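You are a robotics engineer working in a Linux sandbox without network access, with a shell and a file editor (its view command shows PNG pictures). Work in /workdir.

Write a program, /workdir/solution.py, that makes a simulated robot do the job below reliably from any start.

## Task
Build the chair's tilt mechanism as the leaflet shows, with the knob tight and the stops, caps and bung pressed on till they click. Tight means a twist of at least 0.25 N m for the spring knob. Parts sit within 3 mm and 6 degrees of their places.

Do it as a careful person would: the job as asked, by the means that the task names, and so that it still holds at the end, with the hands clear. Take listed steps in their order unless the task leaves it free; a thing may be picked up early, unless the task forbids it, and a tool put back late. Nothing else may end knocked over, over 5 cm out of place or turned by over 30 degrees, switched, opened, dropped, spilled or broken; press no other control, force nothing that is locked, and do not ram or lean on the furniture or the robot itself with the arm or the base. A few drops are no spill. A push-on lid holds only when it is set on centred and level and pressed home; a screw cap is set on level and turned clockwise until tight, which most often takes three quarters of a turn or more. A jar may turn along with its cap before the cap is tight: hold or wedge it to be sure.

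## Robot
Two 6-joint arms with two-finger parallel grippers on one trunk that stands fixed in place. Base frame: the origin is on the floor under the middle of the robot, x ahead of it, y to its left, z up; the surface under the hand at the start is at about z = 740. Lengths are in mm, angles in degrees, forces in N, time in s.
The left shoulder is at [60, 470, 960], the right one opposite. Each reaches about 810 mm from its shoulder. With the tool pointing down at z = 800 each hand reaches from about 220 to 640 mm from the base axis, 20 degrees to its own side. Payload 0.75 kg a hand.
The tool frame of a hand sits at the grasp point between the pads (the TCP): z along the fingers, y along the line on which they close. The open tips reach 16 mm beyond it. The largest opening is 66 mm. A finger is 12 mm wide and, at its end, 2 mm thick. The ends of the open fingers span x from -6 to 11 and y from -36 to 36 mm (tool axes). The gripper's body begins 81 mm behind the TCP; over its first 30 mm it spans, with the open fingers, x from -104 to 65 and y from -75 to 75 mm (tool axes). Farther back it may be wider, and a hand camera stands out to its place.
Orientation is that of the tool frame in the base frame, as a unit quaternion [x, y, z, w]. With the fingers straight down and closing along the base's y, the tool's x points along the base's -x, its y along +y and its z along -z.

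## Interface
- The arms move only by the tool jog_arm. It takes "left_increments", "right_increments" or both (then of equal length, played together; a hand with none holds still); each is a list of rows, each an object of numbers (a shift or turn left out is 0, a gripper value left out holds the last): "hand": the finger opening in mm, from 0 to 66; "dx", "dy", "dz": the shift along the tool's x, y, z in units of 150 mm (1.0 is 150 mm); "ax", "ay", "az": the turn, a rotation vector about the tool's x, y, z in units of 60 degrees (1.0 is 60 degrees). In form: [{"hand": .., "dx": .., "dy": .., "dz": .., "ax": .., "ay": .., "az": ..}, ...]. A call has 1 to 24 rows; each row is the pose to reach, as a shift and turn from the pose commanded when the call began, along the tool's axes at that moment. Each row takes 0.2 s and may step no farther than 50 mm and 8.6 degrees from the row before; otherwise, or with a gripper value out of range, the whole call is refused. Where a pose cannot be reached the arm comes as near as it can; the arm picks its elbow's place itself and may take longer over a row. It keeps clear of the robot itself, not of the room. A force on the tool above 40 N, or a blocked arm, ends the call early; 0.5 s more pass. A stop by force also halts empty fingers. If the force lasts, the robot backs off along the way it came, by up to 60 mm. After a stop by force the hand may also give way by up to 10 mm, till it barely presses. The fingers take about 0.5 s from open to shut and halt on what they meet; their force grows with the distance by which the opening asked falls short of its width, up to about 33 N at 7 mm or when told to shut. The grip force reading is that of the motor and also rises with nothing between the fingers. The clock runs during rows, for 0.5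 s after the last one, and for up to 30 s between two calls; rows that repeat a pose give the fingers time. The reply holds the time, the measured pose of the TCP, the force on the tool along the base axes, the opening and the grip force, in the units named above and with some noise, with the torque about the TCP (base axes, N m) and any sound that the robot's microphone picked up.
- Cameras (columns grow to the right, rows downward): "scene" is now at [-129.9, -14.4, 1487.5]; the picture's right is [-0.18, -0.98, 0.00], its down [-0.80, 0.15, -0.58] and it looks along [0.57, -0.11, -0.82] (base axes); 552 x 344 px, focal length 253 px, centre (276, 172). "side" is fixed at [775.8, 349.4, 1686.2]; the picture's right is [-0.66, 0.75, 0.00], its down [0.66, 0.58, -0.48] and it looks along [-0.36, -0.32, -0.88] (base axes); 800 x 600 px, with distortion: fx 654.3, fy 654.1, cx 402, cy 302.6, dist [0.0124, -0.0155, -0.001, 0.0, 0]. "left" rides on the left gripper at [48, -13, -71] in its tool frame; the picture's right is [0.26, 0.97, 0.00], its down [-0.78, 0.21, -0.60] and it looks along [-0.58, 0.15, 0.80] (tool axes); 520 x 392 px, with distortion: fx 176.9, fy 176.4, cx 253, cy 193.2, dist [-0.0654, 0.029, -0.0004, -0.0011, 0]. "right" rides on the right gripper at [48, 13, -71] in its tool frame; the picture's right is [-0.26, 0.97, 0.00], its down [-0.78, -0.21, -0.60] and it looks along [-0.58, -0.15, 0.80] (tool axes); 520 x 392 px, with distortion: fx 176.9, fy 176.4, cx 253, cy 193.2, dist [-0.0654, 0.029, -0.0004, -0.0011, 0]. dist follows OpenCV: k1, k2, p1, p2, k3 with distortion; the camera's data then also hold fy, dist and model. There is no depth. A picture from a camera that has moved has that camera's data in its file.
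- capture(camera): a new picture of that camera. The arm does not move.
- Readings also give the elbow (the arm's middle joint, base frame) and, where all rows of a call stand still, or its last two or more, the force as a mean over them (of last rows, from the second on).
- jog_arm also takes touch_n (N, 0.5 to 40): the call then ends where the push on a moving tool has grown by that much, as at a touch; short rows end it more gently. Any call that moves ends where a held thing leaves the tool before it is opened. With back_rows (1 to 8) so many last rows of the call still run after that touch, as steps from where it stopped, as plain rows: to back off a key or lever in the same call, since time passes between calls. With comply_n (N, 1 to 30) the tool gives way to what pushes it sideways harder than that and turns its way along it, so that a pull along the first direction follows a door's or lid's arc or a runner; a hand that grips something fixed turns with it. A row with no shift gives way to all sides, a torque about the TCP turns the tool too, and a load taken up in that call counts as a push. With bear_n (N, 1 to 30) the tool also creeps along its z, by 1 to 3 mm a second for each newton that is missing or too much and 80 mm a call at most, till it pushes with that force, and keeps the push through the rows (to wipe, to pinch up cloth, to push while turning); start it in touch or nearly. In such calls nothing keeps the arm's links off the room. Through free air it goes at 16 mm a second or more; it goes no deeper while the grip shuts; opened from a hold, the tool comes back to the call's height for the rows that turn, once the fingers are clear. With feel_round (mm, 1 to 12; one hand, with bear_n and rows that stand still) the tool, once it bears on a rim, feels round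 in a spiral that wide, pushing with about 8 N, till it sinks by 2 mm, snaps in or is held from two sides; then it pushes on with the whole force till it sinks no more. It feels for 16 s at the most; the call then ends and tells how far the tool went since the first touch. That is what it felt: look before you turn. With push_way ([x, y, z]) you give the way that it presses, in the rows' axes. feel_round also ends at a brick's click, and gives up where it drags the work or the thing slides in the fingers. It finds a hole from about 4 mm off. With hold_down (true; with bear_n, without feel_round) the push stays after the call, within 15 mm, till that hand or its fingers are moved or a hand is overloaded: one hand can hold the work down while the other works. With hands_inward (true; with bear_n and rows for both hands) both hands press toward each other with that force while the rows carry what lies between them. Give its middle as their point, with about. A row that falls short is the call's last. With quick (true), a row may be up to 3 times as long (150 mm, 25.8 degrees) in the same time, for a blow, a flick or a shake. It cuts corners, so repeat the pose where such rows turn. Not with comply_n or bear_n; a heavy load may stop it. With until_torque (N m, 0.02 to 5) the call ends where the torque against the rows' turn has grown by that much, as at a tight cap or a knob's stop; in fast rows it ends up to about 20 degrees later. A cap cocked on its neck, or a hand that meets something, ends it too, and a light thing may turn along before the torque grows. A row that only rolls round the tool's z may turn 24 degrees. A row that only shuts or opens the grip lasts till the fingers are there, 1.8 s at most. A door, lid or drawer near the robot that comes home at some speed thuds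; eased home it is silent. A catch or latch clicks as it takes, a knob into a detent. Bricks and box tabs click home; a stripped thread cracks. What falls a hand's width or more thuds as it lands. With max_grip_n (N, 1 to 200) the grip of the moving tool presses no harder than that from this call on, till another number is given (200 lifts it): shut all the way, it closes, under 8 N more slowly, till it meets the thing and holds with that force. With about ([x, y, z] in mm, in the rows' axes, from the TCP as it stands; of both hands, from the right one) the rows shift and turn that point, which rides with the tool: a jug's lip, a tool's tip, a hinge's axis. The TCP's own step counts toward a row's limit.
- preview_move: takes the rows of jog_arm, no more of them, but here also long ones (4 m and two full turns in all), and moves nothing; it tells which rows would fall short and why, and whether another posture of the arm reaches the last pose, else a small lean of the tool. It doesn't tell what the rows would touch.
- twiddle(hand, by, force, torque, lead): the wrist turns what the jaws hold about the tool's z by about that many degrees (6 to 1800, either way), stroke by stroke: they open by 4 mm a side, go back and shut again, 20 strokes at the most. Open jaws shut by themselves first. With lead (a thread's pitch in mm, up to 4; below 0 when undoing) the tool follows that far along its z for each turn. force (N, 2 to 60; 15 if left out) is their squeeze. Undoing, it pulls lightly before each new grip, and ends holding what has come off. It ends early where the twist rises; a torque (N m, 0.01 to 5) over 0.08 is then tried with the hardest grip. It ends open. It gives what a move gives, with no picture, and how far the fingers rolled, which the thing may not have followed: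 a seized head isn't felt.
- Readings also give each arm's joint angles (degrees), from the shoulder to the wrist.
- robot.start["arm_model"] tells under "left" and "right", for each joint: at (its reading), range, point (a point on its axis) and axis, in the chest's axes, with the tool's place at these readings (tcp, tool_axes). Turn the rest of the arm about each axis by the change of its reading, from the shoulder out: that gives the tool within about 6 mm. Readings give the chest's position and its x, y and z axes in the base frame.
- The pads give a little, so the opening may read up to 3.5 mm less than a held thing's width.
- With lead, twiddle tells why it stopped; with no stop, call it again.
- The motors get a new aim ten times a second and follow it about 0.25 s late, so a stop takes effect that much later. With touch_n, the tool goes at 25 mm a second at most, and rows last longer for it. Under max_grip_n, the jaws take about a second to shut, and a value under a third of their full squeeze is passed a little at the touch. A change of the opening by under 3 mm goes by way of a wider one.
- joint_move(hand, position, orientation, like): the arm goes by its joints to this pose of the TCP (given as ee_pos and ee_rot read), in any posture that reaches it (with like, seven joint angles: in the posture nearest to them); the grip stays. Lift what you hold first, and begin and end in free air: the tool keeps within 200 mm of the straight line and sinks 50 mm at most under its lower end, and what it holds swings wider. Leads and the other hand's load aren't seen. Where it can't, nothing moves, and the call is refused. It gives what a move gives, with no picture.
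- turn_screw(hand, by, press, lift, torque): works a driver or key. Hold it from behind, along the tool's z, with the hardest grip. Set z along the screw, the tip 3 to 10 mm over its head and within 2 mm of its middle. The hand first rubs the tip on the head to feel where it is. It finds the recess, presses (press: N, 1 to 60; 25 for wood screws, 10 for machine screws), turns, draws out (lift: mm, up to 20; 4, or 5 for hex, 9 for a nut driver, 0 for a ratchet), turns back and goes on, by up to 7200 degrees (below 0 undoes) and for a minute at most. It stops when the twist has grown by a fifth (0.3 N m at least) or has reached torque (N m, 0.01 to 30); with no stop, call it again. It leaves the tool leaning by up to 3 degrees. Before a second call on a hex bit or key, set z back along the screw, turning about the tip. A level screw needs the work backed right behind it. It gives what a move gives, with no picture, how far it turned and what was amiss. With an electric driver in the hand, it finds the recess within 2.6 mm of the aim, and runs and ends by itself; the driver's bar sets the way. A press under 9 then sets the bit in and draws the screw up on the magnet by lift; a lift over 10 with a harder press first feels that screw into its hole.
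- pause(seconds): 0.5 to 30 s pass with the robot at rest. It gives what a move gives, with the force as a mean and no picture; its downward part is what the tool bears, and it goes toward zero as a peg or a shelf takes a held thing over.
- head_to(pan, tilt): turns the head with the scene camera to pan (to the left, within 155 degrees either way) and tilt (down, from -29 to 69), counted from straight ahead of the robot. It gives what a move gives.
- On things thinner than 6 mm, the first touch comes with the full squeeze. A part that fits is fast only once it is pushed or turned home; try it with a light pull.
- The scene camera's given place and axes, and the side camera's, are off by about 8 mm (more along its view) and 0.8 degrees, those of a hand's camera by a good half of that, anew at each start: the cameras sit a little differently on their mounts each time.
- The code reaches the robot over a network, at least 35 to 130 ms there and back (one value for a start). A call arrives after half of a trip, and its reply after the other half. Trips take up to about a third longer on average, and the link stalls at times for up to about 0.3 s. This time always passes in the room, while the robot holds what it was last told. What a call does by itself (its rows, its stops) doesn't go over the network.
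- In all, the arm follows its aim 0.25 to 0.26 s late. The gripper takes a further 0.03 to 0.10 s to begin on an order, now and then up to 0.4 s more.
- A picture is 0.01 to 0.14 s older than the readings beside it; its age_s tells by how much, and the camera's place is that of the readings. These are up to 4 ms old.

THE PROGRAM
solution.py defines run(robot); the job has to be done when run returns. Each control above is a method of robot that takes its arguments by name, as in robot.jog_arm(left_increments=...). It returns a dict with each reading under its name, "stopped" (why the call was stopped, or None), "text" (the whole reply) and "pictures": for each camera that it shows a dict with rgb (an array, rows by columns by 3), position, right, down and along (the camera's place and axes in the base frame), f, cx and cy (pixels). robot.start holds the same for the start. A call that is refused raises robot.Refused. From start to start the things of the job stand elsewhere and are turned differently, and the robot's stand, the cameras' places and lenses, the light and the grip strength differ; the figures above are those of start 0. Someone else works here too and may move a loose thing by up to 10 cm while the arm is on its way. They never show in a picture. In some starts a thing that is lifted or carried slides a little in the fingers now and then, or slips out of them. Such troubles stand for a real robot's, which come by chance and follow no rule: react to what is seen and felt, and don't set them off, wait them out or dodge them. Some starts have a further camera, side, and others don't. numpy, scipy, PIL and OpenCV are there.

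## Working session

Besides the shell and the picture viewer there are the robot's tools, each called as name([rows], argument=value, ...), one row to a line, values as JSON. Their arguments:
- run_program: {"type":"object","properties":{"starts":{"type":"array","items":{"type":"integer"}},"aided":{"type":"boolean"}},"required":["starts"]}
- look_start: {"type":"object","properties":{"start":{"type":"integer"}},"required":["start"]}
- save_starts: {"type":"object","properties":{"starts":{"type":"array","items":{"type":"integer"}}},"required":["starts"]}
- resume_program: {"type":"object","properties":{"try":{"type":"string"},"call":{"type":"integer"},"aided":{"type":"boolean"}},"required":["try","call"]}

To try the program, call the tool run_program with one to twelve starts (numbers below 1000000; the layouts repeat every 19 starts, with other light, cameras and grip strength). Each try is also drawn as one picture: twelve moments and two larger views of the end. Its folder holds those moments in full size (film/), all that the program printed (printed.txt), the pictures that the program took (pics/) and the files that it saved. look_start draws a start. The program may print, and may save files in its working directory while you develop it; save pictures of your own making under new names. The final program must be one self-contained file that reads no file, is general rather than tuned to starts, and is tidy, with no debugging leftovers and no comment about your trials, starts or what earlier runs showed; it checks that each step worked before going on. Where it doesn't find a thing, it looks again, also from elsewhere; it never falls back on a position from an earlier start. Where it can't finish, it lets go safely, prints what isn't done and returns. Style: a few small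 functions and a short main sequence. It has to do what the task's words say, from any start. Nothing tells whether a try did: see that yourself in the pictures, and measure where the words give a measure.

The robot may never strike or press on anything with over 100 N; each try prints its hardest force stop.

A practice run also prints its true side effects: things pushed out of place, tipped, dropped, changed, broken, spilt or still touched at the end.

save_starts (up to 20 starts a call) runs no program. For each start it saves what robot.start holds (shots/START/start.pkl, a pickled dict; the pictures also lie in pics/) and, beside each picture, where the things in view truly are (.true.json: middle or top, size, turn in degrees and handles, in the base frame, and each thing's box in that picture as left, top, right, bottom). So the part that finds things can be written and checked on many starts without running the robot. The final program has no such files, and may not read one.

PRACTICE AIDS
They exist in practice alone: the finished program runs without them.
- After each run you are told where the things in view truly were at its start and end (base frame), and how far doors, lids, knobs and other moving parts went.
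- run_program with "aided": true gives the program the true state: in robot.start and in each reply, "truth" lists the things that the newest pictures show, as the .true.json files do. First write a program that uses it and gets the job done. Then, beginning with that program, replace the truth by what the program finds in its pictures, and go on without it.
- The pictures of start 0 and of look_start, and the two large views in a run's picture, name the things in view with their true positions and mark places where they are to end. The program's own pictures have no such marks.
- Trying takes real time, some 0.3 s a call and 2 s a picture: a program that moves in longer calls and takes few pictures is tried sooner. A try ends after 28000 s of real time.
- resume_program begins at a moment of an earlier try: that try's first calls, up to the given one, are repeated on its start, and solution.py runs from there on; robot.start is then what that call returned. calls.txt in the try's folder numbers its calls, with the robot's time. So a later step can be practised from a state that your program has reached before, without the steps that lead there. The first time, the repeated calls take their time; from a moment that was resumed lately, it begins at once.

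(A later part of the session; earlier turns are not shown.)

View /workdir/tmp/side6.png

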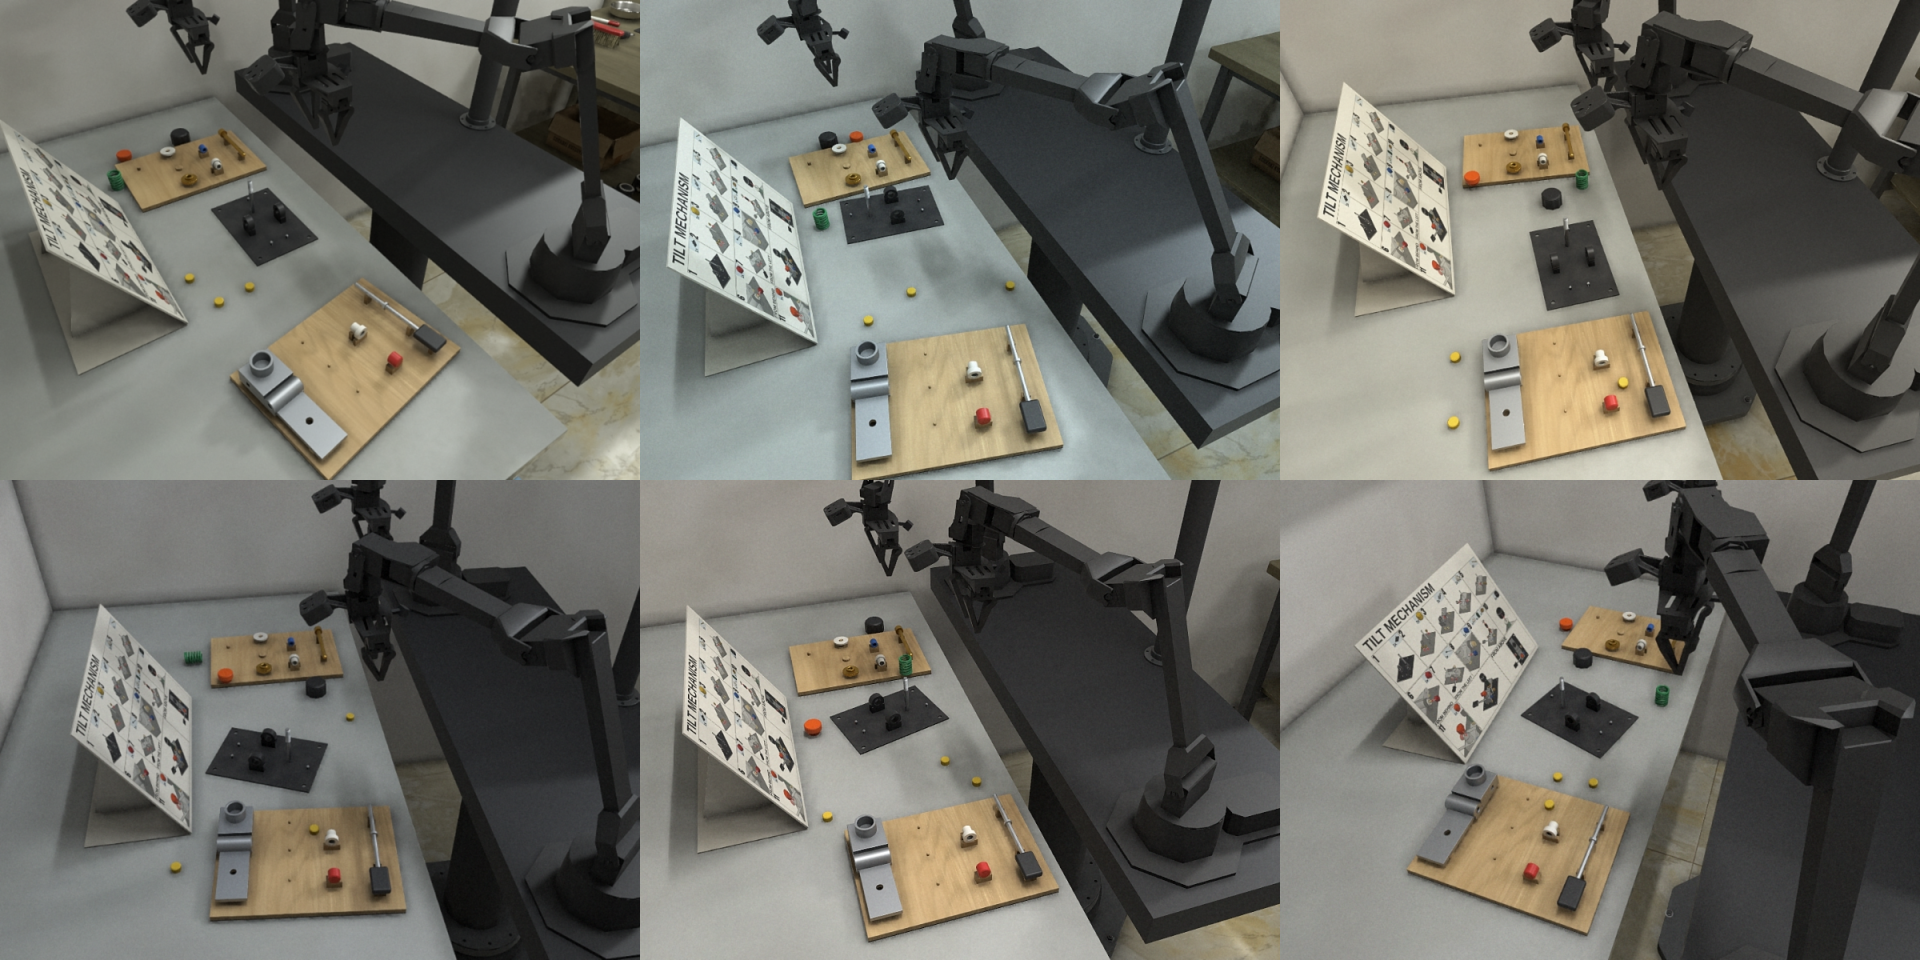

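View /workdir/tmp/side12.png

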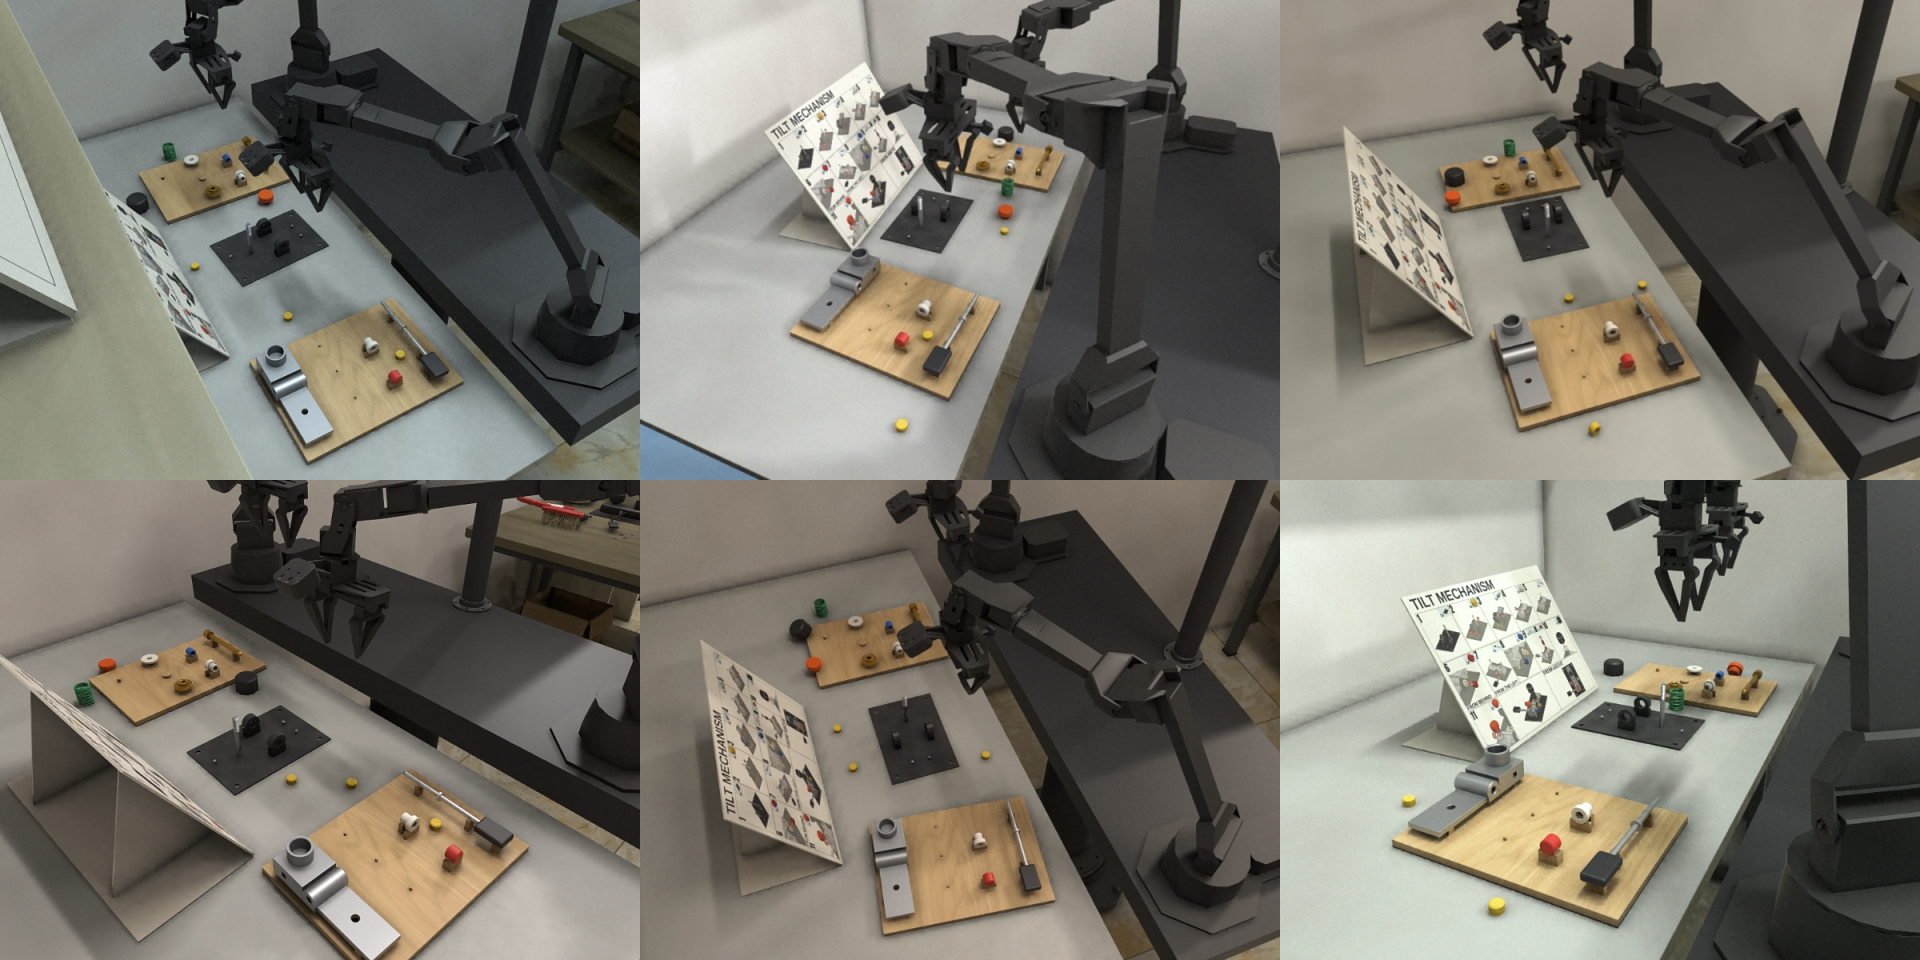

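```bash
cd /workdir; python3 -c "
import pickle, numpy as np, cv2
def ray(p,u,v):
    d=p['along']+p['right']*(u-p['cx'])/p['f']+p['down']*(v-p['cy'])/p['f']; return d/np.linalg.norm(d)
def onz(p,u,v,z):
    d=ray(p,u,v); return p['position']+d*(z-p['position'][2])/d[2]
s=pickle.load(open('shots/0/start.pkl','rb'))
p=s['pictures']['side']
print(onz(p,320,465,742))
cv2.imwrite('tmp/a.png',cv2.resize(s['pictures']['scene']['rgb'],None,fx=3,fy=3,interpolation=cv2.INTER_CUBIC)[...,::-1])
s=pickle.load(open('shots/1/start.pkl','rb'))
cv2.imwrite('tmp/b.png',cv2.resize(s['pictures']['side']['rgb'][0:300,140:440],None,fx=4,fy=4,interpolation=cv2.INTER_CUBIC)[...,::-1])
"
```

```text
[671.17595228  97.38271747 742.        ]
```

View /workdir/tmp/a.png

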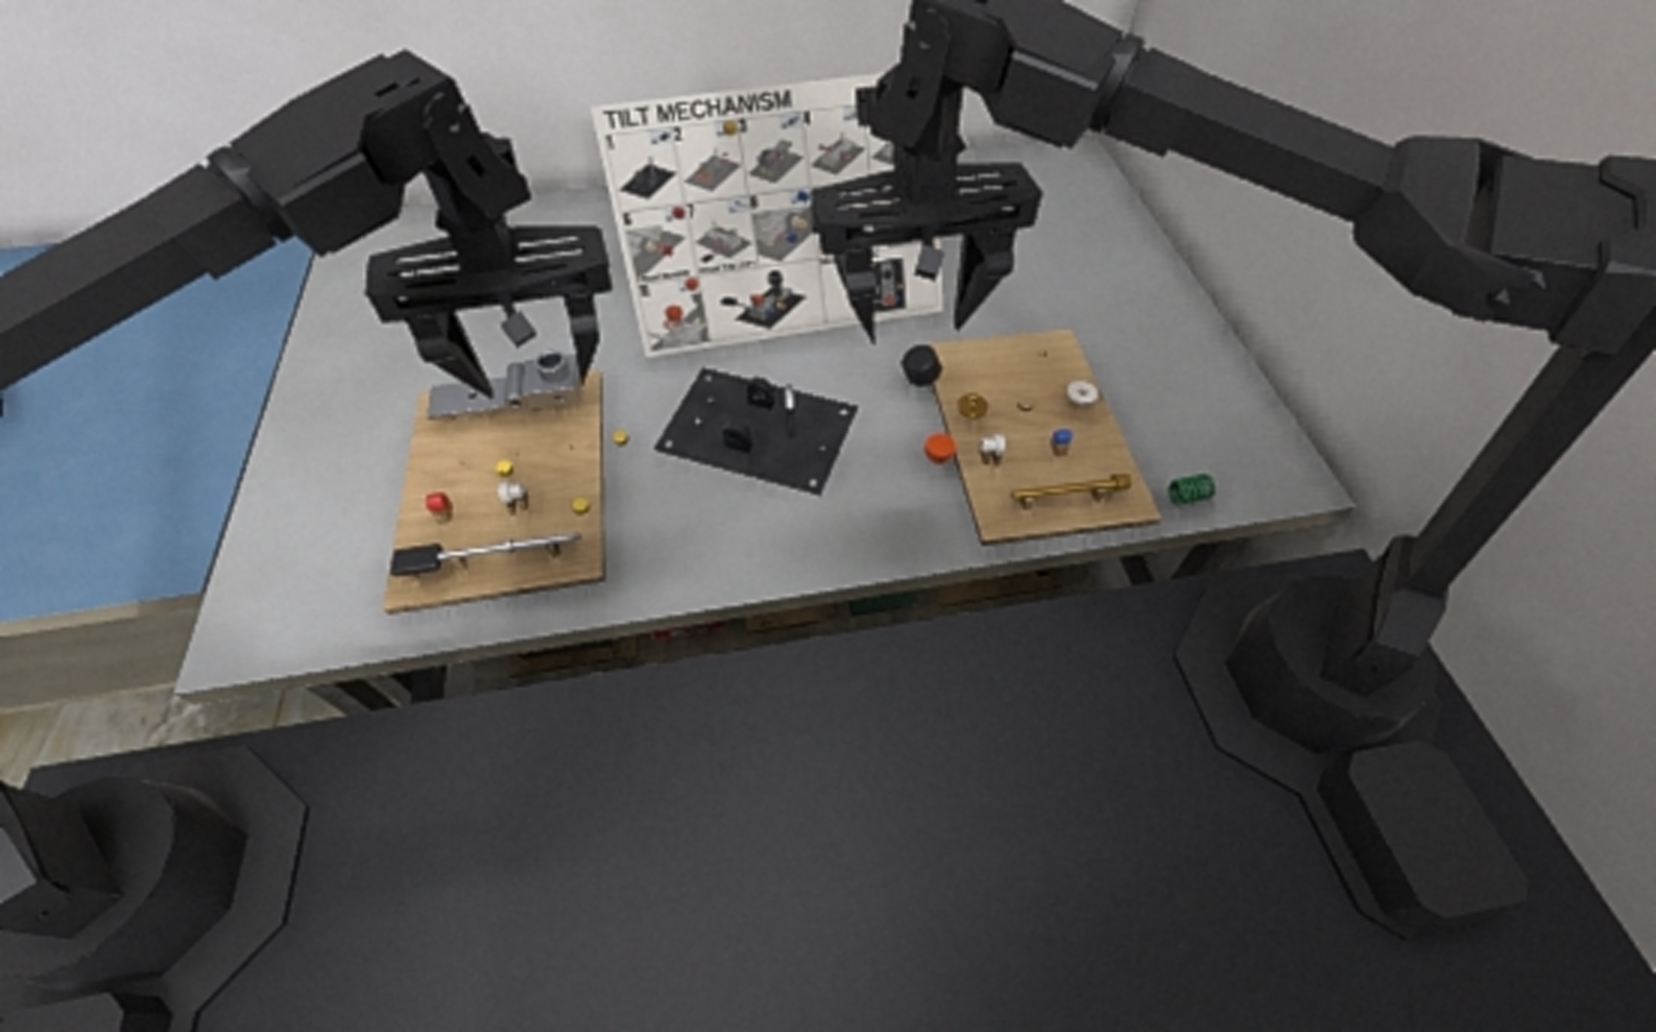

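```bash
cd /workdir; python3 -c "
import pickle, numpy as np, cv2
def ray(p,u,v):
    d=p['along']+p['right']*(u-p['cx'])/p['f']+p['down']*(v-p['cy'])/p['f']; return d/np.linalg.norm(d)
def onz(p,u,v,z):
    d=ray(p,u,v); return p['position']+d*(z-p['position'][2])/d[2]
def tri(L):
    A=np.zeros((3,3));b=np.zeros(3)
    for p,u,v in L:
        d=ray(p,u,v);M=np.eye(3)-np.outer(d,d);A+=M;b+=M@p['position']
    return np.linalg.solve(A,b)
s=pickle.load(open('shots/0/start.pkl','rb'))
p=s['pictures']['side'];q=s['pictures']['scene']
print(tri([(p,320,465),(q,646/3,357/3)]),tri([(p,190,513),(q,592/3,105/3)]),onz(q,943/3,313/3,742),onz(q,646/3,357/3,742))
for u,v in [(177,693),(1353,507)]: print(onz(q,u/3,v/3,740))
"
```

```text
[676.09791898  94.90519829 764.44655716] [ 823.30007316  101.64553321 1028.88964061] [ 719.57236534 -346.78678673  742.        ] [705.96342988  90.33853781 742.        ]
[293.4068762  591.47351806 740.        ]
[ 285.88607437 -741.29410085  740.        ]
```

```bash
mkdir -p /workdir/dev && cd /workdir && cat > dev/base0.py <<'E'
import numpy as np, pickle
from scipy.spatial.transform import Rotation as Rot

class Bot:
    def __init__(s, robot):
        s.r = robot; s.last = robot.start; s.log = []
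    def pose(s, h):
        return np.array(s.last[h+'_ee_pos'], float), Rot.from_quat(s.last[h+'_ee_rot']).as_matrix()
    def call(s, name, **k):
        out = getattr(s.r, name)(**k)
        if 'left_ee_pos' in out: s.last = out
        s.log.append((name, k, out))
        return out
    def rel(s, h, d, rv, grip=None, step=40, astep=7.5, hold=0, **k):
        d = np.array(d, float); rv = np.array(rv, float)
        n = max(1, int(np.ceil(max(np.linalg.norm(d)/step, np.degrees(np.linalg.norm(rv))/astep))))
        assert n + hold <= 24, n
        rows = []
        for i in list(range(1, n+1)) + [n]*hold:
            a = d*i/n/150; b = np.degrees(rv)*i/n/60
            row = dict(dx=a[0], dy=a[1], dz=a[2], ax=b[0], ay=b[1], az=b[2])
            row = {x: float(y) for x, y in row.items()}
            if grip is not None: row['hand'] = float(grip)
            rows.append(row)
        return s.call('jog_arm', **{h+'_increments': rows}, **k)
    def go(s, h, p, R, grip=None, **k):
        p0, R0 = s.pose(h)
        return s.rel(h, R0.T@(np.array(p)-p0), Rot.from_matrix(R0.T@R).as_rotvec(), grip, **k)
    def cap(s, c):
        out = s.call('capture', camera=c)
        return out['pictures'][c]
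    def save(s, name='log.pkl'):
        pickle.dump((s.r.start, s.log), open(name, 'wb'))

DOWN = np.diag([-1., 1, -1])
def down(yaw=0, pitch=0, roll=0):
    return Rot.from_euler('z', yaw, degrees=True).as_matrix() @ Rot.from_euler('y', -pitch, degrees=True).as_matrix() @ Rot.from_euler('x', roll, degrees=True).as_matrix() @ DOWN
E
cat dev/base0.py > solution.py; cat >> solution.py <<'E'

def run(robot):
    b = Bot(robot)
    o = np.array([678., 95, 760]); up = np.array([147., 0, 269]); up /= np.linalg.norm(up)
    n = np.array([-up[2], 0, up[0]])
    for h, ys in (('left', [30, -50]), ('right', [-130, -210, -290])):
        p0, R0 = b.pose(h)
        for y in ys:
            for v in (250, 170, 100):
                p = o + up*v + n*50; p[1] = y
                R = down(-14 if h=='left' else 14, 45)
                out = b.go(h, p, R)
                print(p, out['text'])
                b.cap(h)
        b.go(h, p0, R0)
    b.save()
E
```

```text
(no output)
```

run_program(starts=[0], aided=true)

```text
start 0: the program ran to its end; ended at 26 s after 32 calls; force stops 0; side effects: none; picture: runs/002_start0/film.png
truly, at the start (base frame, mm): cheek plate middle [520.0, -39.0, 786.0], turned 151.0 degrees; socket rocker middle [615.0, 270.0, 785.0], turned 0.0 degrees; pivot bush middle [445.0, 248.0, 776.0], turned 90.0 degrees; pivot bush middle [414.0, -308.0, 776.0], turned 88.0 degrees; pivot pin middle [337.0, -375.0, 776.0], turned -25.0 degrees; paddle lever middle [370.0, 270.0, 776.0], turned -52.0 degrees; spring seat middle [489.0, -307.0, 766.0], turned -92.0 degrees; tension spring middle [324.0, -524.0, 755.0], turned -177.0 degrees; thrust washer middle [485.0, -449.0, 764.0], turned -92.0 degrees; tilt stop middle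 [496.0, 266.0, 758.0], turned 14.0 degrees; tilt stop middle [424.0, 177.0, 758.0], turned -50.0 degrees; tilt stop middle [530.0, 132.0, 746.0], turned -143.0 degrees; pin cap middle [445.0, 331.0, 776.0], turned 8.0 degrees; lever cap middle [411.0, -394.0, 776.0], turned 61.0 degrees; spring knob middle [570.0, -261.0, 764.0], turned 2.0 degrees; socket bung middle [435.0, -251.0, 752.0], turned -88.0 degrees
truly, at the end (base frame, mm): cheek plate middle [520.0, -39.0, 786.0], turned 151.0 degrees; socket rocker middle [615.0, 270.0, 785.0], turned 0.0 degrees; pivot bush middle [445.0, 248.0, 776.0], turned 90.0 degrees; pivot bush middle [414.0, -308.0, 776.0], turned 88.0 degrees; pivot pin middle [337.0, -375.0, 776.0], turned -25.0 degrees; paddle lever middle [370.0, 270.0, 776.0], turned -52.0 degrees; spring seat middle [489.0, -307.0, 766.0], turned -92.0 degrees; tension spring middle [324.0, -524.0, 755.0], turned -177.0 degrees; thrust washer middle [485.0, -449.0, 764.0], turned -92.0 degrees; tilt stop middle [496.0, 266.0, 758.0], turned 14.0 degrees; tilt stop middle [424.0, 177.0, 758.0], turned -50.0 degrees; tilt stop middle [530.0, 132.0, 746.0], turned -143.0 degrees; pin cap middle [445.0, 331.0, 776.0], turned 8.0 degrees; lever cap middle [411.0, -394.0, 776.0], turned 61.0 degrees; spring knob middle [570.0, -261.0, 764.0], turned 2.0 degrees; socket bung middle [435.0, -251.0, 752.0], turned -88.0 degrees
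754.00835047 -290.         1003.35720794] time_s: 20.7
left_ee_pos: [332.1, 133.8, 1048.9]
left_ee_rot: [0.004, 1.0, 0.011, -0.002]
left_ft_force: [4.4, -3.9, 1.5]
left_ft_torque: [-0.01, -0.06, -0.04]
left_finger_gap: 65.9
left_grasp_force: 0.1
left_joint angles: [51.3, 15.4, 0.0, 71.7, -0.6, 94.2, 50.7]
left_elbow: [145.9, 363.0, 1233.0]
right_ee_pos: [748.4, -287.0, 1017.9]
right_ee_rot: [-0.112, 0.913, 0.049, 0.39]
right_ft_force: [-14.2, -3.5, -2.9]
right_ft_torque: [0.0, 0.01, -0.05]
right_finger_gap: 65.9
right_grasp_force: 0.0
right_joint angles: [15.1, 52.5, 0.0, 25.9, -0.9, 55.4, 1.2]
right_elbow: [324.9, -399.1, 1095.9]
right joints allow a turn about the tool's z of: [170.0, -170.0]
chest position: [-0.1, 0.0, 960.1]
chest axes: [[1.0, 0.0, 0.0], [0.0, 1.0, 0.0], [0.0, 0.0, 1.0]]
head pan, tilt: [-10.6, 54.7]
[ 715.64533753 -290.          933.15550399] time_s: 22.1
left_ee_pos: [332.2, 133.7, 1049.2]
left_ee_rot: [0.004, 1.0, 0.011, -0.002]
left_ft_force: [4.1, -4.5, 1.7]
left_ft_torque: [-0.01, -0.03, -0.09]
left_finger_gap: 65.9
left_grasp_force: 0.1
left_joint angles: [51.3, 15.4, 0.0, 71.7, -0.5, 94.2, 50.7]
left_elbow: [145.9, 363.0, 1233.0]
right_ee_pos: [719.5, -293.7, 918.0]
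right_ee_rot: [-0.113, 0.92, 0.045, 0.373]
right_ft_force: [14.5, 3.3, -1.9]
right_ft_torque: [-0.01, 0.03, 0.03]
right_finger_gap: 65.9
right_grasp_force: 0.0
right_joint angles: [15.2, 44.3, 0.0, 59.4, -1.7, 32.2, 2.3]
right_elbow: [303.1, -403.9, 1132.9]
right joints allow a turn about the tool's z of: [170.0, -170.0]
chest position: [-0.1, 0.0, 960.1]
chest axes: [[1.0, 0.0, 0.0], [0.0, 1.0, 0.0], [0.0, 0.0, 1.0]]
head pan, tilt: [-10.6, 54.7]
[ 682.07770121 -290.          871.72901303] time_s: 23.2
left_ee_pos: [332.1, 133.8, 1049.2]
left_ee_rot: [0.004, 1.0, 0.011, -0.002]
left_ft_force: [4.2, -4.3, 1.3]
left_ft_torque: [-0.01, -0.03, -0.04]
left_finger_gap: 65.9
left_grasp_force: 0.0
left_joint angles: [51.3, 15.4, 0.0, 71.7, -0.5, 94.2, 50.7]
left_elbow: [145.9, 363.0, 1233.0]
right_ee_pos: [682.5, -288.5, 874.0]
right_ee_rot: [-0.113, 0.918, 0.047, 0.378]
right_ft_force: [11.2, 2.8, -3.2]
right_ft_torque: [-0.01, 0.05, 0.01]
right_finger_gap: 65.9
right_grasp_force: 0.0
right_joint angles: [16.9, 40.3, 0.0, 76.3, -6.1, 18.7, 7.7]
right_elbow: [289.0, -401.1, 1150.0]
right joints allow a turn about the tool's z of: [170.0, -180.0]
chest position: [-0.1, 0.0, 960.1]
chest axes: [[1.0, 0.0, 0.0], [0.0, 1.0, 0.0], [0.0, 0.0, 1.0]]
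head pan, tilt: [-10.6, 54.7]
```

```bash
cd /workdir; ls -R runs/002_start0 | head -70; cat runs/002_start0/calls.txt | cut -c1-200 | head; python3 -c "
import pickle, numpy as np, cv2
st,log=pickle.load(open('runs/002_start0/log.pkl','rb'))
print(st.keys())
ims=[]
for n,k,o in log:
    print(n,list(o.get('pictures',{}).keys()),[x for x in o.keys() if 'left' not in x and 'right' not in x]) if len(ims)<2 else 0
    if n=='capture': ims.append(list(o['pictures'].values())[0]['rgb'][::-1,::-1])
print(log[1][2]['text'])
print(log[1][2]['truth'])
cv2.imwrite('tmp/a.png',np.vstack([np.hstack([ims[3*c+r] for c in range(5)]) for r in range(3)])[...,::-1])
"
```

```text
runs/002_start0:
calls.txt
film
film.png
log.pkl
pics
printed.txt
solution.py

runs/002_start0/film:
00_0s.png
01_0s.png
02_5s.png
03_5s.png
04_12s.png
05_12s.png
06_18s.png
07_18s.png
08_23s.png
09_23s.png
10_26s.png
11_26s.png

runs/002_start0/pics:
000_left.json
000_left.png
000_right.json
000_right.png
000_scene.json
000_scene.png
000_side.json
000_side.png
002_left.json
002_left.png
004_left.json
004_left.png
006_left.json
006_left.png
009_left.json
009_left.png
011_left.json
011_left.png
013_left.json
013_left.png
017_right.json
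017_right.png
019_right.json
019_right.png
021_right.json
021_right.png
023_right.json
023_right.png
026_right.json
026_right.png
028_right.json
028_right.png
030_right.json
030_right.png
032_right.json
032_right.png
035_right.json
035_right.png
1 1.9 s jog_arm
2 2.0 s capture
3 2.9 s jog_arm
4 3.0 s capture
5 4.3 s jog_arm
6 4.5 s capture
7 5.3 s jog_arm
8 5.4 s capture
9 6.3 s jog_arm
10 6.4 s capture
dict_keys(['stopped', 'text', 'time_s', 'left_ee_pos', 'left_ee_rot', 'left_ft_force', 'left_ft_torque', 'left_finger_gap', 'left_grasp_force', 'left_joint angles', 'left_elbow', 'right_ee_pos', 'right_ee_rot', 'right_ft_force', 'right_ft_torque', 'right_finger_gap', 'right_grasp_force', 'right_joint angles', 'right_elbow', 'chest position', 'chest axes', 'head pan, tilt', 'truth', 'pictures', 'arm_model'])
jog_arm [] ['stopped', 'text', 'time_s', 'chest position', 'chest axes', 'head pan, tilt', 'truth', 'pictures']
capture ['left'] ['stopped', 'text', 'taken', 'truth', 'pictures']
jog_arm [] ['stopped', 'text', 'time_s', 'chest position', 'chest axes', 'head pan, tilt', 'truth', 'pictures']
capture ['left'] ['stopped', 'text', 'taken', 'truth', 'pictures']
taken
[{'name': 'cheek plate', 'centre': [520.0, -39.0, 786.0], 'size': [150.0, 220.0, 92.0], 'yaw': 151.0, 'tilt': 0, 'foot_top_z': [740.0, 832.0]}, {'name': 'socket rocker', 'centre': [615.0, 270.0, 785.0], 'size': [60.0, 186.0, 50.0], 'yaw': 0.0, 'tilt': 0, 'foot_top_z': [760.0, 810.0]}, {'name': 'pivot bush', 'centre': [445.0, 248.0, 776.0], 'size': [23.0, 23.0, 22.0], 'yaw': 90.0, 'tilt': 91, 'foot_top_z': [764.0, 788.0]}, {'name': 'pivot bush', 'centre': [414.0, -308.0, 776.0], 'size': [23.0, 23.0, 22.0], 'yaw': 88.0, 'tilt': 91, 'foot_top_z': [764.0, 788.0]}, {'name': 'pivot pin', 'centre': [337.0, -375.0, 776.0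], 'size': [19.0, 19.0, 137.0], 'yaw': -25.0, 'tilt': 90, 'foot_top_z': [766.0, 786.0]}, {'name': 'paddle lever', 'centre': [370.0, 270.0, 776.0], 'size': [14.0, 32.0, 198.0], 'yaw': -52.0, 'tilt': 90, 'foot_top_z': [769.0, 783.0]}, {'name': 'spring seat', 'centre': [489.0, -307.0, 766.0], 'size': [37.0, 37.0, 12.0], 'yaw': -92.0, 'tilt': 0, 'foot_top_z': [760.0, 772.0]}, {'name': 'tension spring', 'centre': [324.0, -524.0, 755.0], 'size': [31.0, 31.0, 44.0], 'yaw': -177.0, 'tilt': 90, 'foot_top_z': [740.0, 771.0]}, {'name': 'thrust washer', 'centre': [485.0, -449.0, 764.0], 'size': [36.0, 36.0, 5.0], 'yaw': -92.0, 'tilt': 0, 'foot_top_z': [762.0, 767.0]}, {'name': 'tilt stop', 'centre': [496.0, 266.0, 758.0], 'size': [17.0, 17.0, 12.0], 'yaw': 14.0, 'tilt': 0, 'foot_top_z': [752.0, 764.0]}, {'name': 'tilt stop', 'centre': [424.0, 177.0, 758.0], 'size': [17.0, 17.0, 12.0], 'yaw': -50.0, 'tilt': 0, 'foot_top_z': [752.0, 764.0]}, {'name': 'tilt stop', 'centre': [530.0, 132.0, 746.0], 'size': [17.0, 17.0, 12.0], 'yaw': -143.0, 'tilt': 0, 'foot_top_z': [740.0, 752.0]}, {'name': 'pin cap', 'centre': [445.0, 331.0, 776.0], 'size': [20.0, 20.0, 18.0], 'yaw': 8.0, 'tilt': 90, 'foot_top_z': [766.0, 786.0]}, {'name': 'lever cap', 'centre': [411.0, -394.0, 776.0], 'size': [16.0, 16.0, 18.0], 'yaw': 61.0, 'tilt': 90, 'foot_top_z': [768.0, 784.0]}, {'name': 'spring knob', 'centre': [570.0, -261.0, 764.0], 'size': [47.0, 47.0, 33.0], 'yaw': 2.0, 'tilt': 23, 'foot_top_z': [739.0, 789.0]}, {'name': 'socket bung', 'centre': [435.0, -251.0, 752.0], 'size': [36.0, 36.0, 25.0], 'yaw': -88.0, 'tilt': 0, 'foot_top_z': [740.0, 765.0]}]
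```

View /workdir/tmp/a.png

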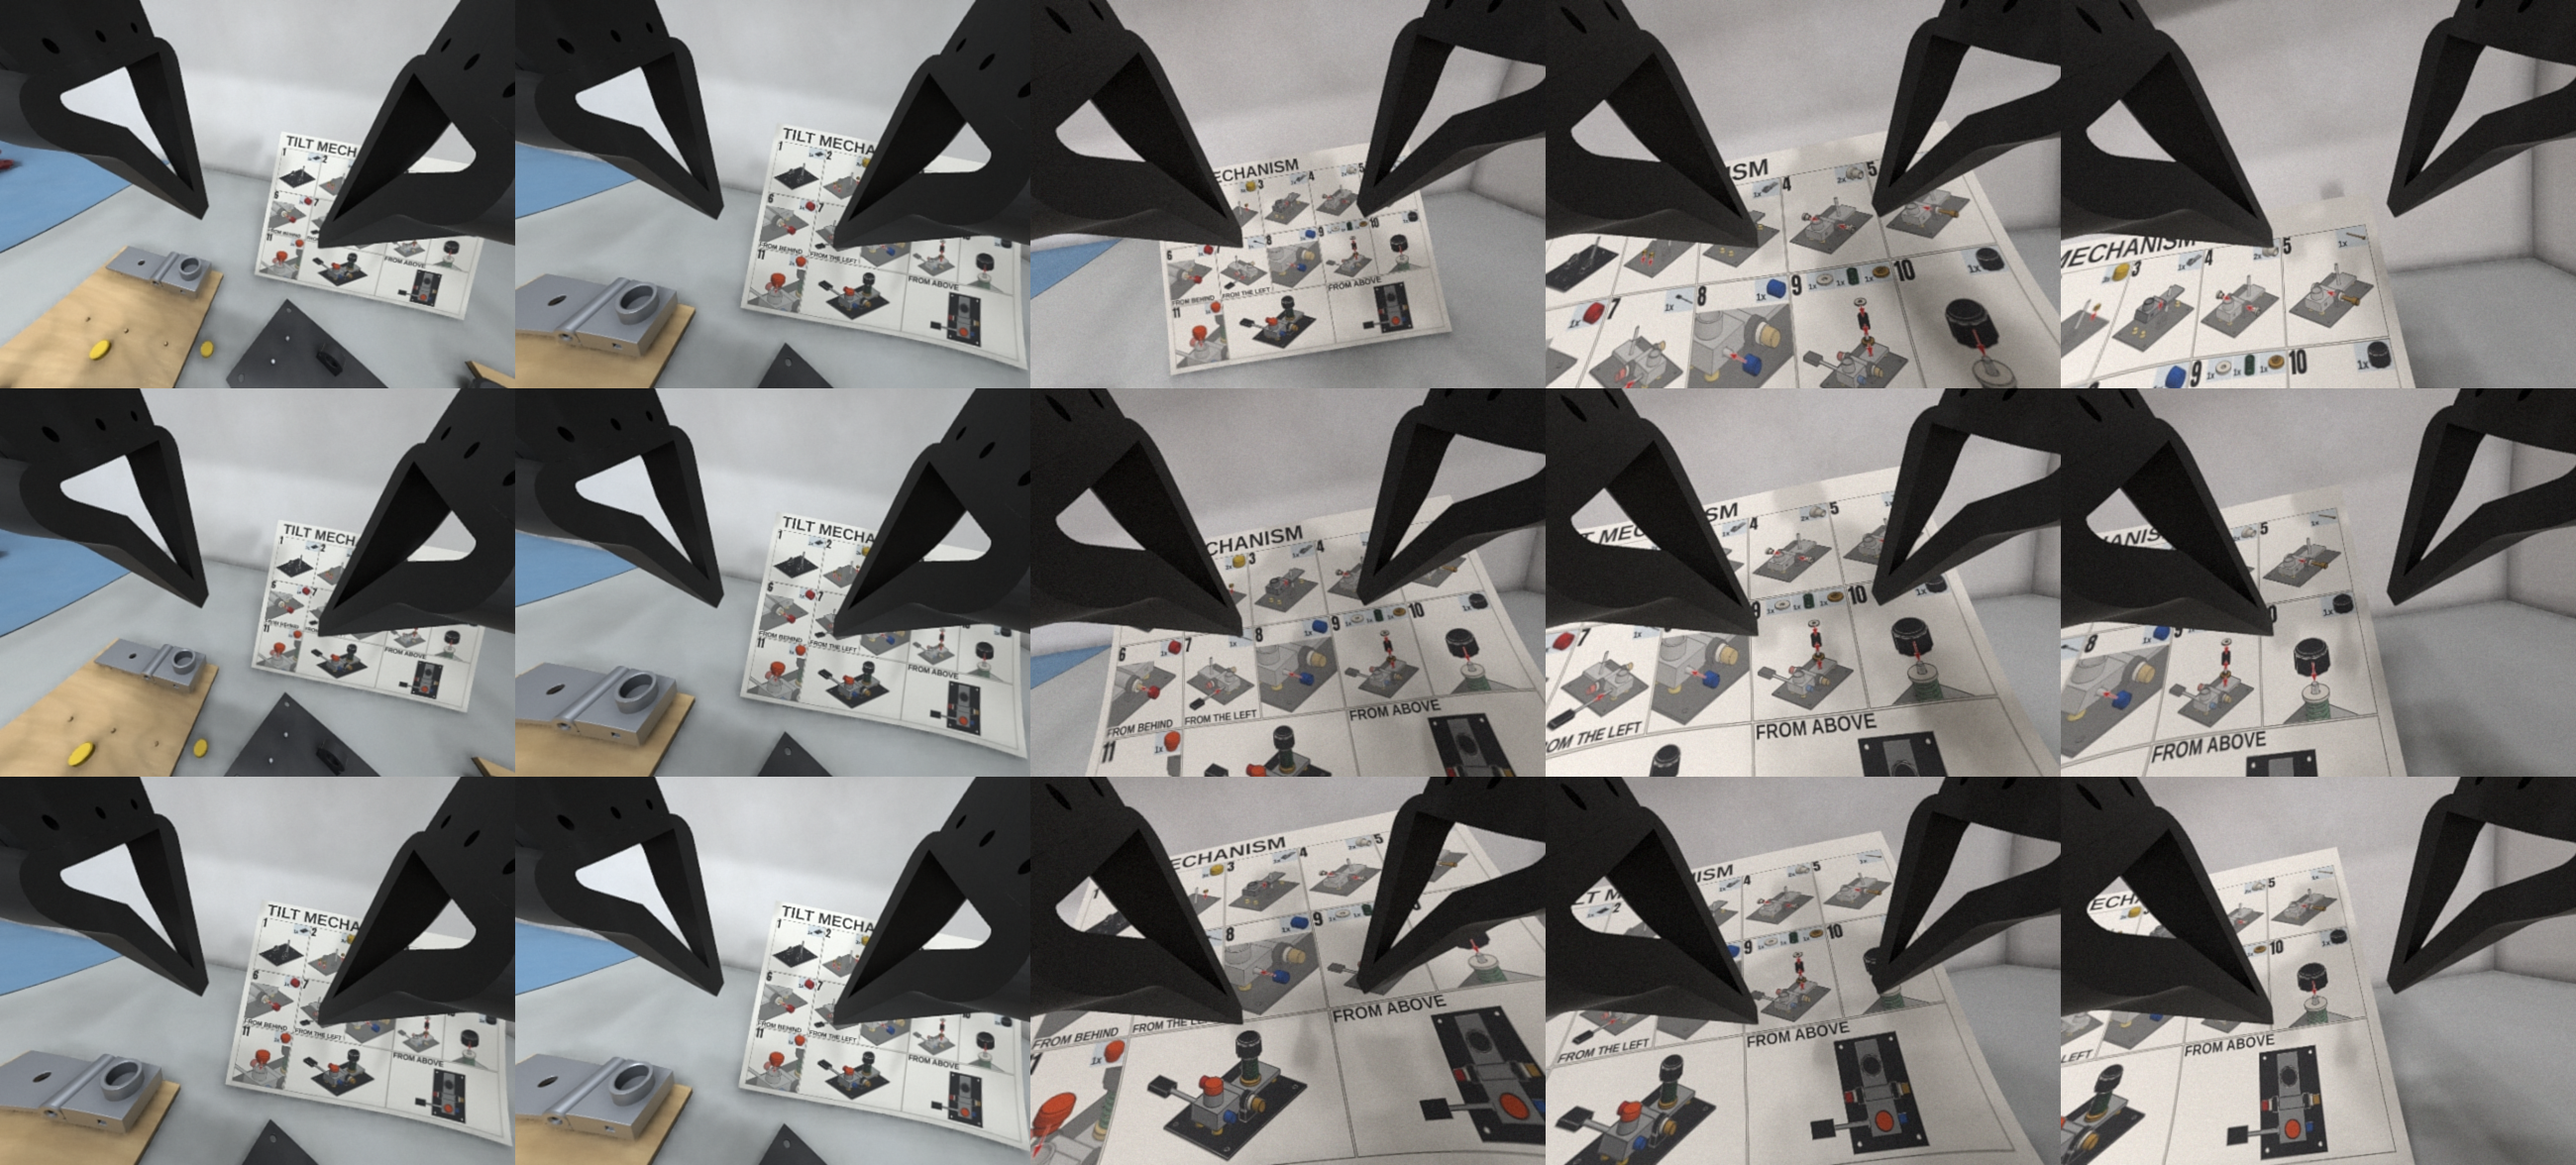

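```bash
cd /workdir; python3 -c "
import pickle, numpy as np, cv2
st,log=pickle.load(open('runs/002_start0/log.pkl','rb'))
for n,k,o in log:
    if n=='jog_arm':
        h='left' if 'left_increments' in k else 'right'
        print(h,len(k[h+'_increments']),o['time_s'],o['stopped'],o[h+'_ee_pos'],o[h+'_joint angles'],o[h+'_ft_force'],[l for l in o['text'].split('\n') if not l.startswith(('left_','right_','chest','head','time'))])
ims=[list(o['pictures'].values())[0]['rgb'][::-1,::-1] for n,k,o in log if n=='capture']
z=lambda i,y0,y1,x0,x1:cv2.resize(ims[i][y0:y1,x0:x1],None,fx=4,fy=4,interpolation=cv2.INTER_CUBIC)
cv2.imwrite('tmp/a.png',np.vstack([z(8,192,392,0,520),z(9,192,392,0,520),])[...,::-1])
"
```

```text
left 12 1.9 None [527.2, 81.7, 1030.4] [43.4, 52.1, 0.0, 14.3, -11.3, 96.3, 34.1] [-3.7, 2.9, -0.2] ['left hand out of reach, approached as far as the arm can: row 6 (row 6: the arm is stretched; short by 11.0 mm and 1.0 degrees)', "left joints allow a turn about the tool's z of: [200.0, -140.0]"]
left 6 2.9 None [535.6, 80.3, 1024.3] [43.1, 53.7, 0.0, 12.5, -11.6, 95.2, 33.2] [-2.3, 1.0, 1.8] ['left hand out of reach, approached as far as the arm can: row 1 (row 1: the arm is stretched; short by 26.0 mm and 3.0 degrees)', "left joints allow a turn about the tool's z of: [200.0, -140.0]"]
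left 6 4.3 None [585.1, 65.0, 973.8] [42.0, 61.1, 0.0, 10.6, -14.5, 82.5, 31.3] [-0.4, -0.7, 2.9] ['left hand out of reach, approached as far as the arm can: row 3 (row 3: the arm is stretched; short by 37.0 mm and 4.0 degrees)', "left joints allow a turn about the tool's z of: [200.0, -140.0]"]
left 6 5.3 None [585.2, 65.0, 973.7] [41.9, 61.1, 0.0, 10.5, -14.5, 82.5, 31.3] [-0.3, 0.1, 2.8] ['left hand out of reach, approached as far as the arm can: row 1 (row 1: the arm is stretched; short by 34.0 mm and 3.0 degrees)', "left joints allow a turn about the tool's z of: [200.0, -140.0]"]
left 5 6.3 None [585.6, 64.8, 973.7] [41.9, 61.2, 0.0, 10.5, -14.5, 82.4, 31.3] [-0.8, 0.3, 2.7] ['left hand out of reach, approached as far as the arm can: row 1 (row 1: the arm is stretched; short by 35.0 mm and 3.0 degrees)', "left joints allow a turn about the tool's z of: [200.0, -140.0]"]
left 5 7.2 None [587.7, 63.9, 972.9] [41.9, 61.0, 0.0, 11.1, -14.9, 81.4, 31.3] [-0.8, -0.3, 2.5] ['left hand out of reach, approached as far as the arm can: row 1 (row 1: the arm is stretched; short by 34.0 mm and 3.0 degrees)', "left joints allow a turn about the tool's z of: [200.0, -140.0]"]
left 8 9.7 None [334.2, 133.0, 1048.7] [51.2, 15.7, 0.0, 71.3, -0.6, 94.1, 50.6] [5.7, -5.9, 1.9] ["left joints allow a turn about the tool's z of: [220.0, -120.0]"]
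right 12 12.2 None [622.5, -136.7, 1023.4] [34.0, 54.4, 0.0, 14.2, -11.2, 82.7, 23.3] [-5.2, -3.5, 0.3] ['right hand out of reach, approached as far as the arm can: row 9 (row 9: the arm is stretched; short by 21.0 mm and 2.0 degrees)', "right joints allow a turn about the tool's z of: [150.0, -190.0]"]
right 4 13.6 None [682.9, -131.8, 965.2] [31.7, 61.5, 0.0, 15.6, -12.7, 64.5, 20.6] [-3.6, -1.1, 0.8] ['right hand out of reach, approached as far as the arm can: row 3 (row 3: the arm is stretched; short by 12.0 mm and 1.0 degrees)', "right joints allow a turn about the tool's z of: [150.0, -190.0]"]
right 3 15.0 None [685.5, -134.9, 863.0] [31.7, 56.7, 0.0, 46.5, -21.9, 35.8, 30.6] [8.9, 5.8, -0.6] ["right joints allow a turn about the tool's z of: [140.0, -200.0]"]
right 5 16.6 None [729.4, -184.5, 966.8] [25.3, 62.7, 0.0, 15.2, -9.4, 57.5, 12.9] [-6.0, -2.6, -0.2] ['right hand out of reach, approached as far as the arm can: row 4 (row 4: the arm is stretched; short by 19.0 mm and 0.0 degrees)', "right joints allow a turn about the tool's z of: [160.0, -180.0]"]
right 2 17.8 None [715.5, -209.0, 916.9] [23.5, 51.3, 0.0, 46.4, -10.3, 39.2, 14.5] [15.8, 6.9, -0.6] ["right joints allow a turn about the tool's z of: [160.0, -190.0]"]
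right 2 19.0 None [684.3, -215.1, 872.5] [24.5, 46.0, 0.0, 65.8, -18.3, 25.1, 24.8] [12.1, 4.6, -3.1] ["right joints allow a turn about the tool's z of: [150.0, -200.0]"]
right 5 20.7 None [748.4, -287.0, 1017.9] [15.1, 52.5, 0.0, 25.9, -0.9, 55.4, 1.2] [-14.2, -3.5, -2.9] ["right joints allow a turn about the tool's z of: [170.0, -170.0]"]
right 3 22.1 None [719.5, -293.7, 918.0] [15.2, 44.3, 0.0, 59.4, -1.7, 32.2, 2.3] [14.5, 3.3, -1.9] ["right joints allow a turn about the tool's z of: [170.0, -170.0]"]
right 2 23.2 None [682.5, -288.5, 874.0] [16.9, 40.3, 0.0, 76.3, -6.1, 18.7, 7.7] [11.2, 2.8, -3.2] ["right joints allow a turn about the tool's z of: [170.0, -180.0]"]
right 11 26.3 None [309.9, -162.6, 1075.7] [51.9, 8.2, 0.0, 76.6, -2.0, 96.4, 51.1] [0.8, -1.1, -3.1] ["right joints allow a turn about the tool's z of: [120.0, -220.0]"]
```

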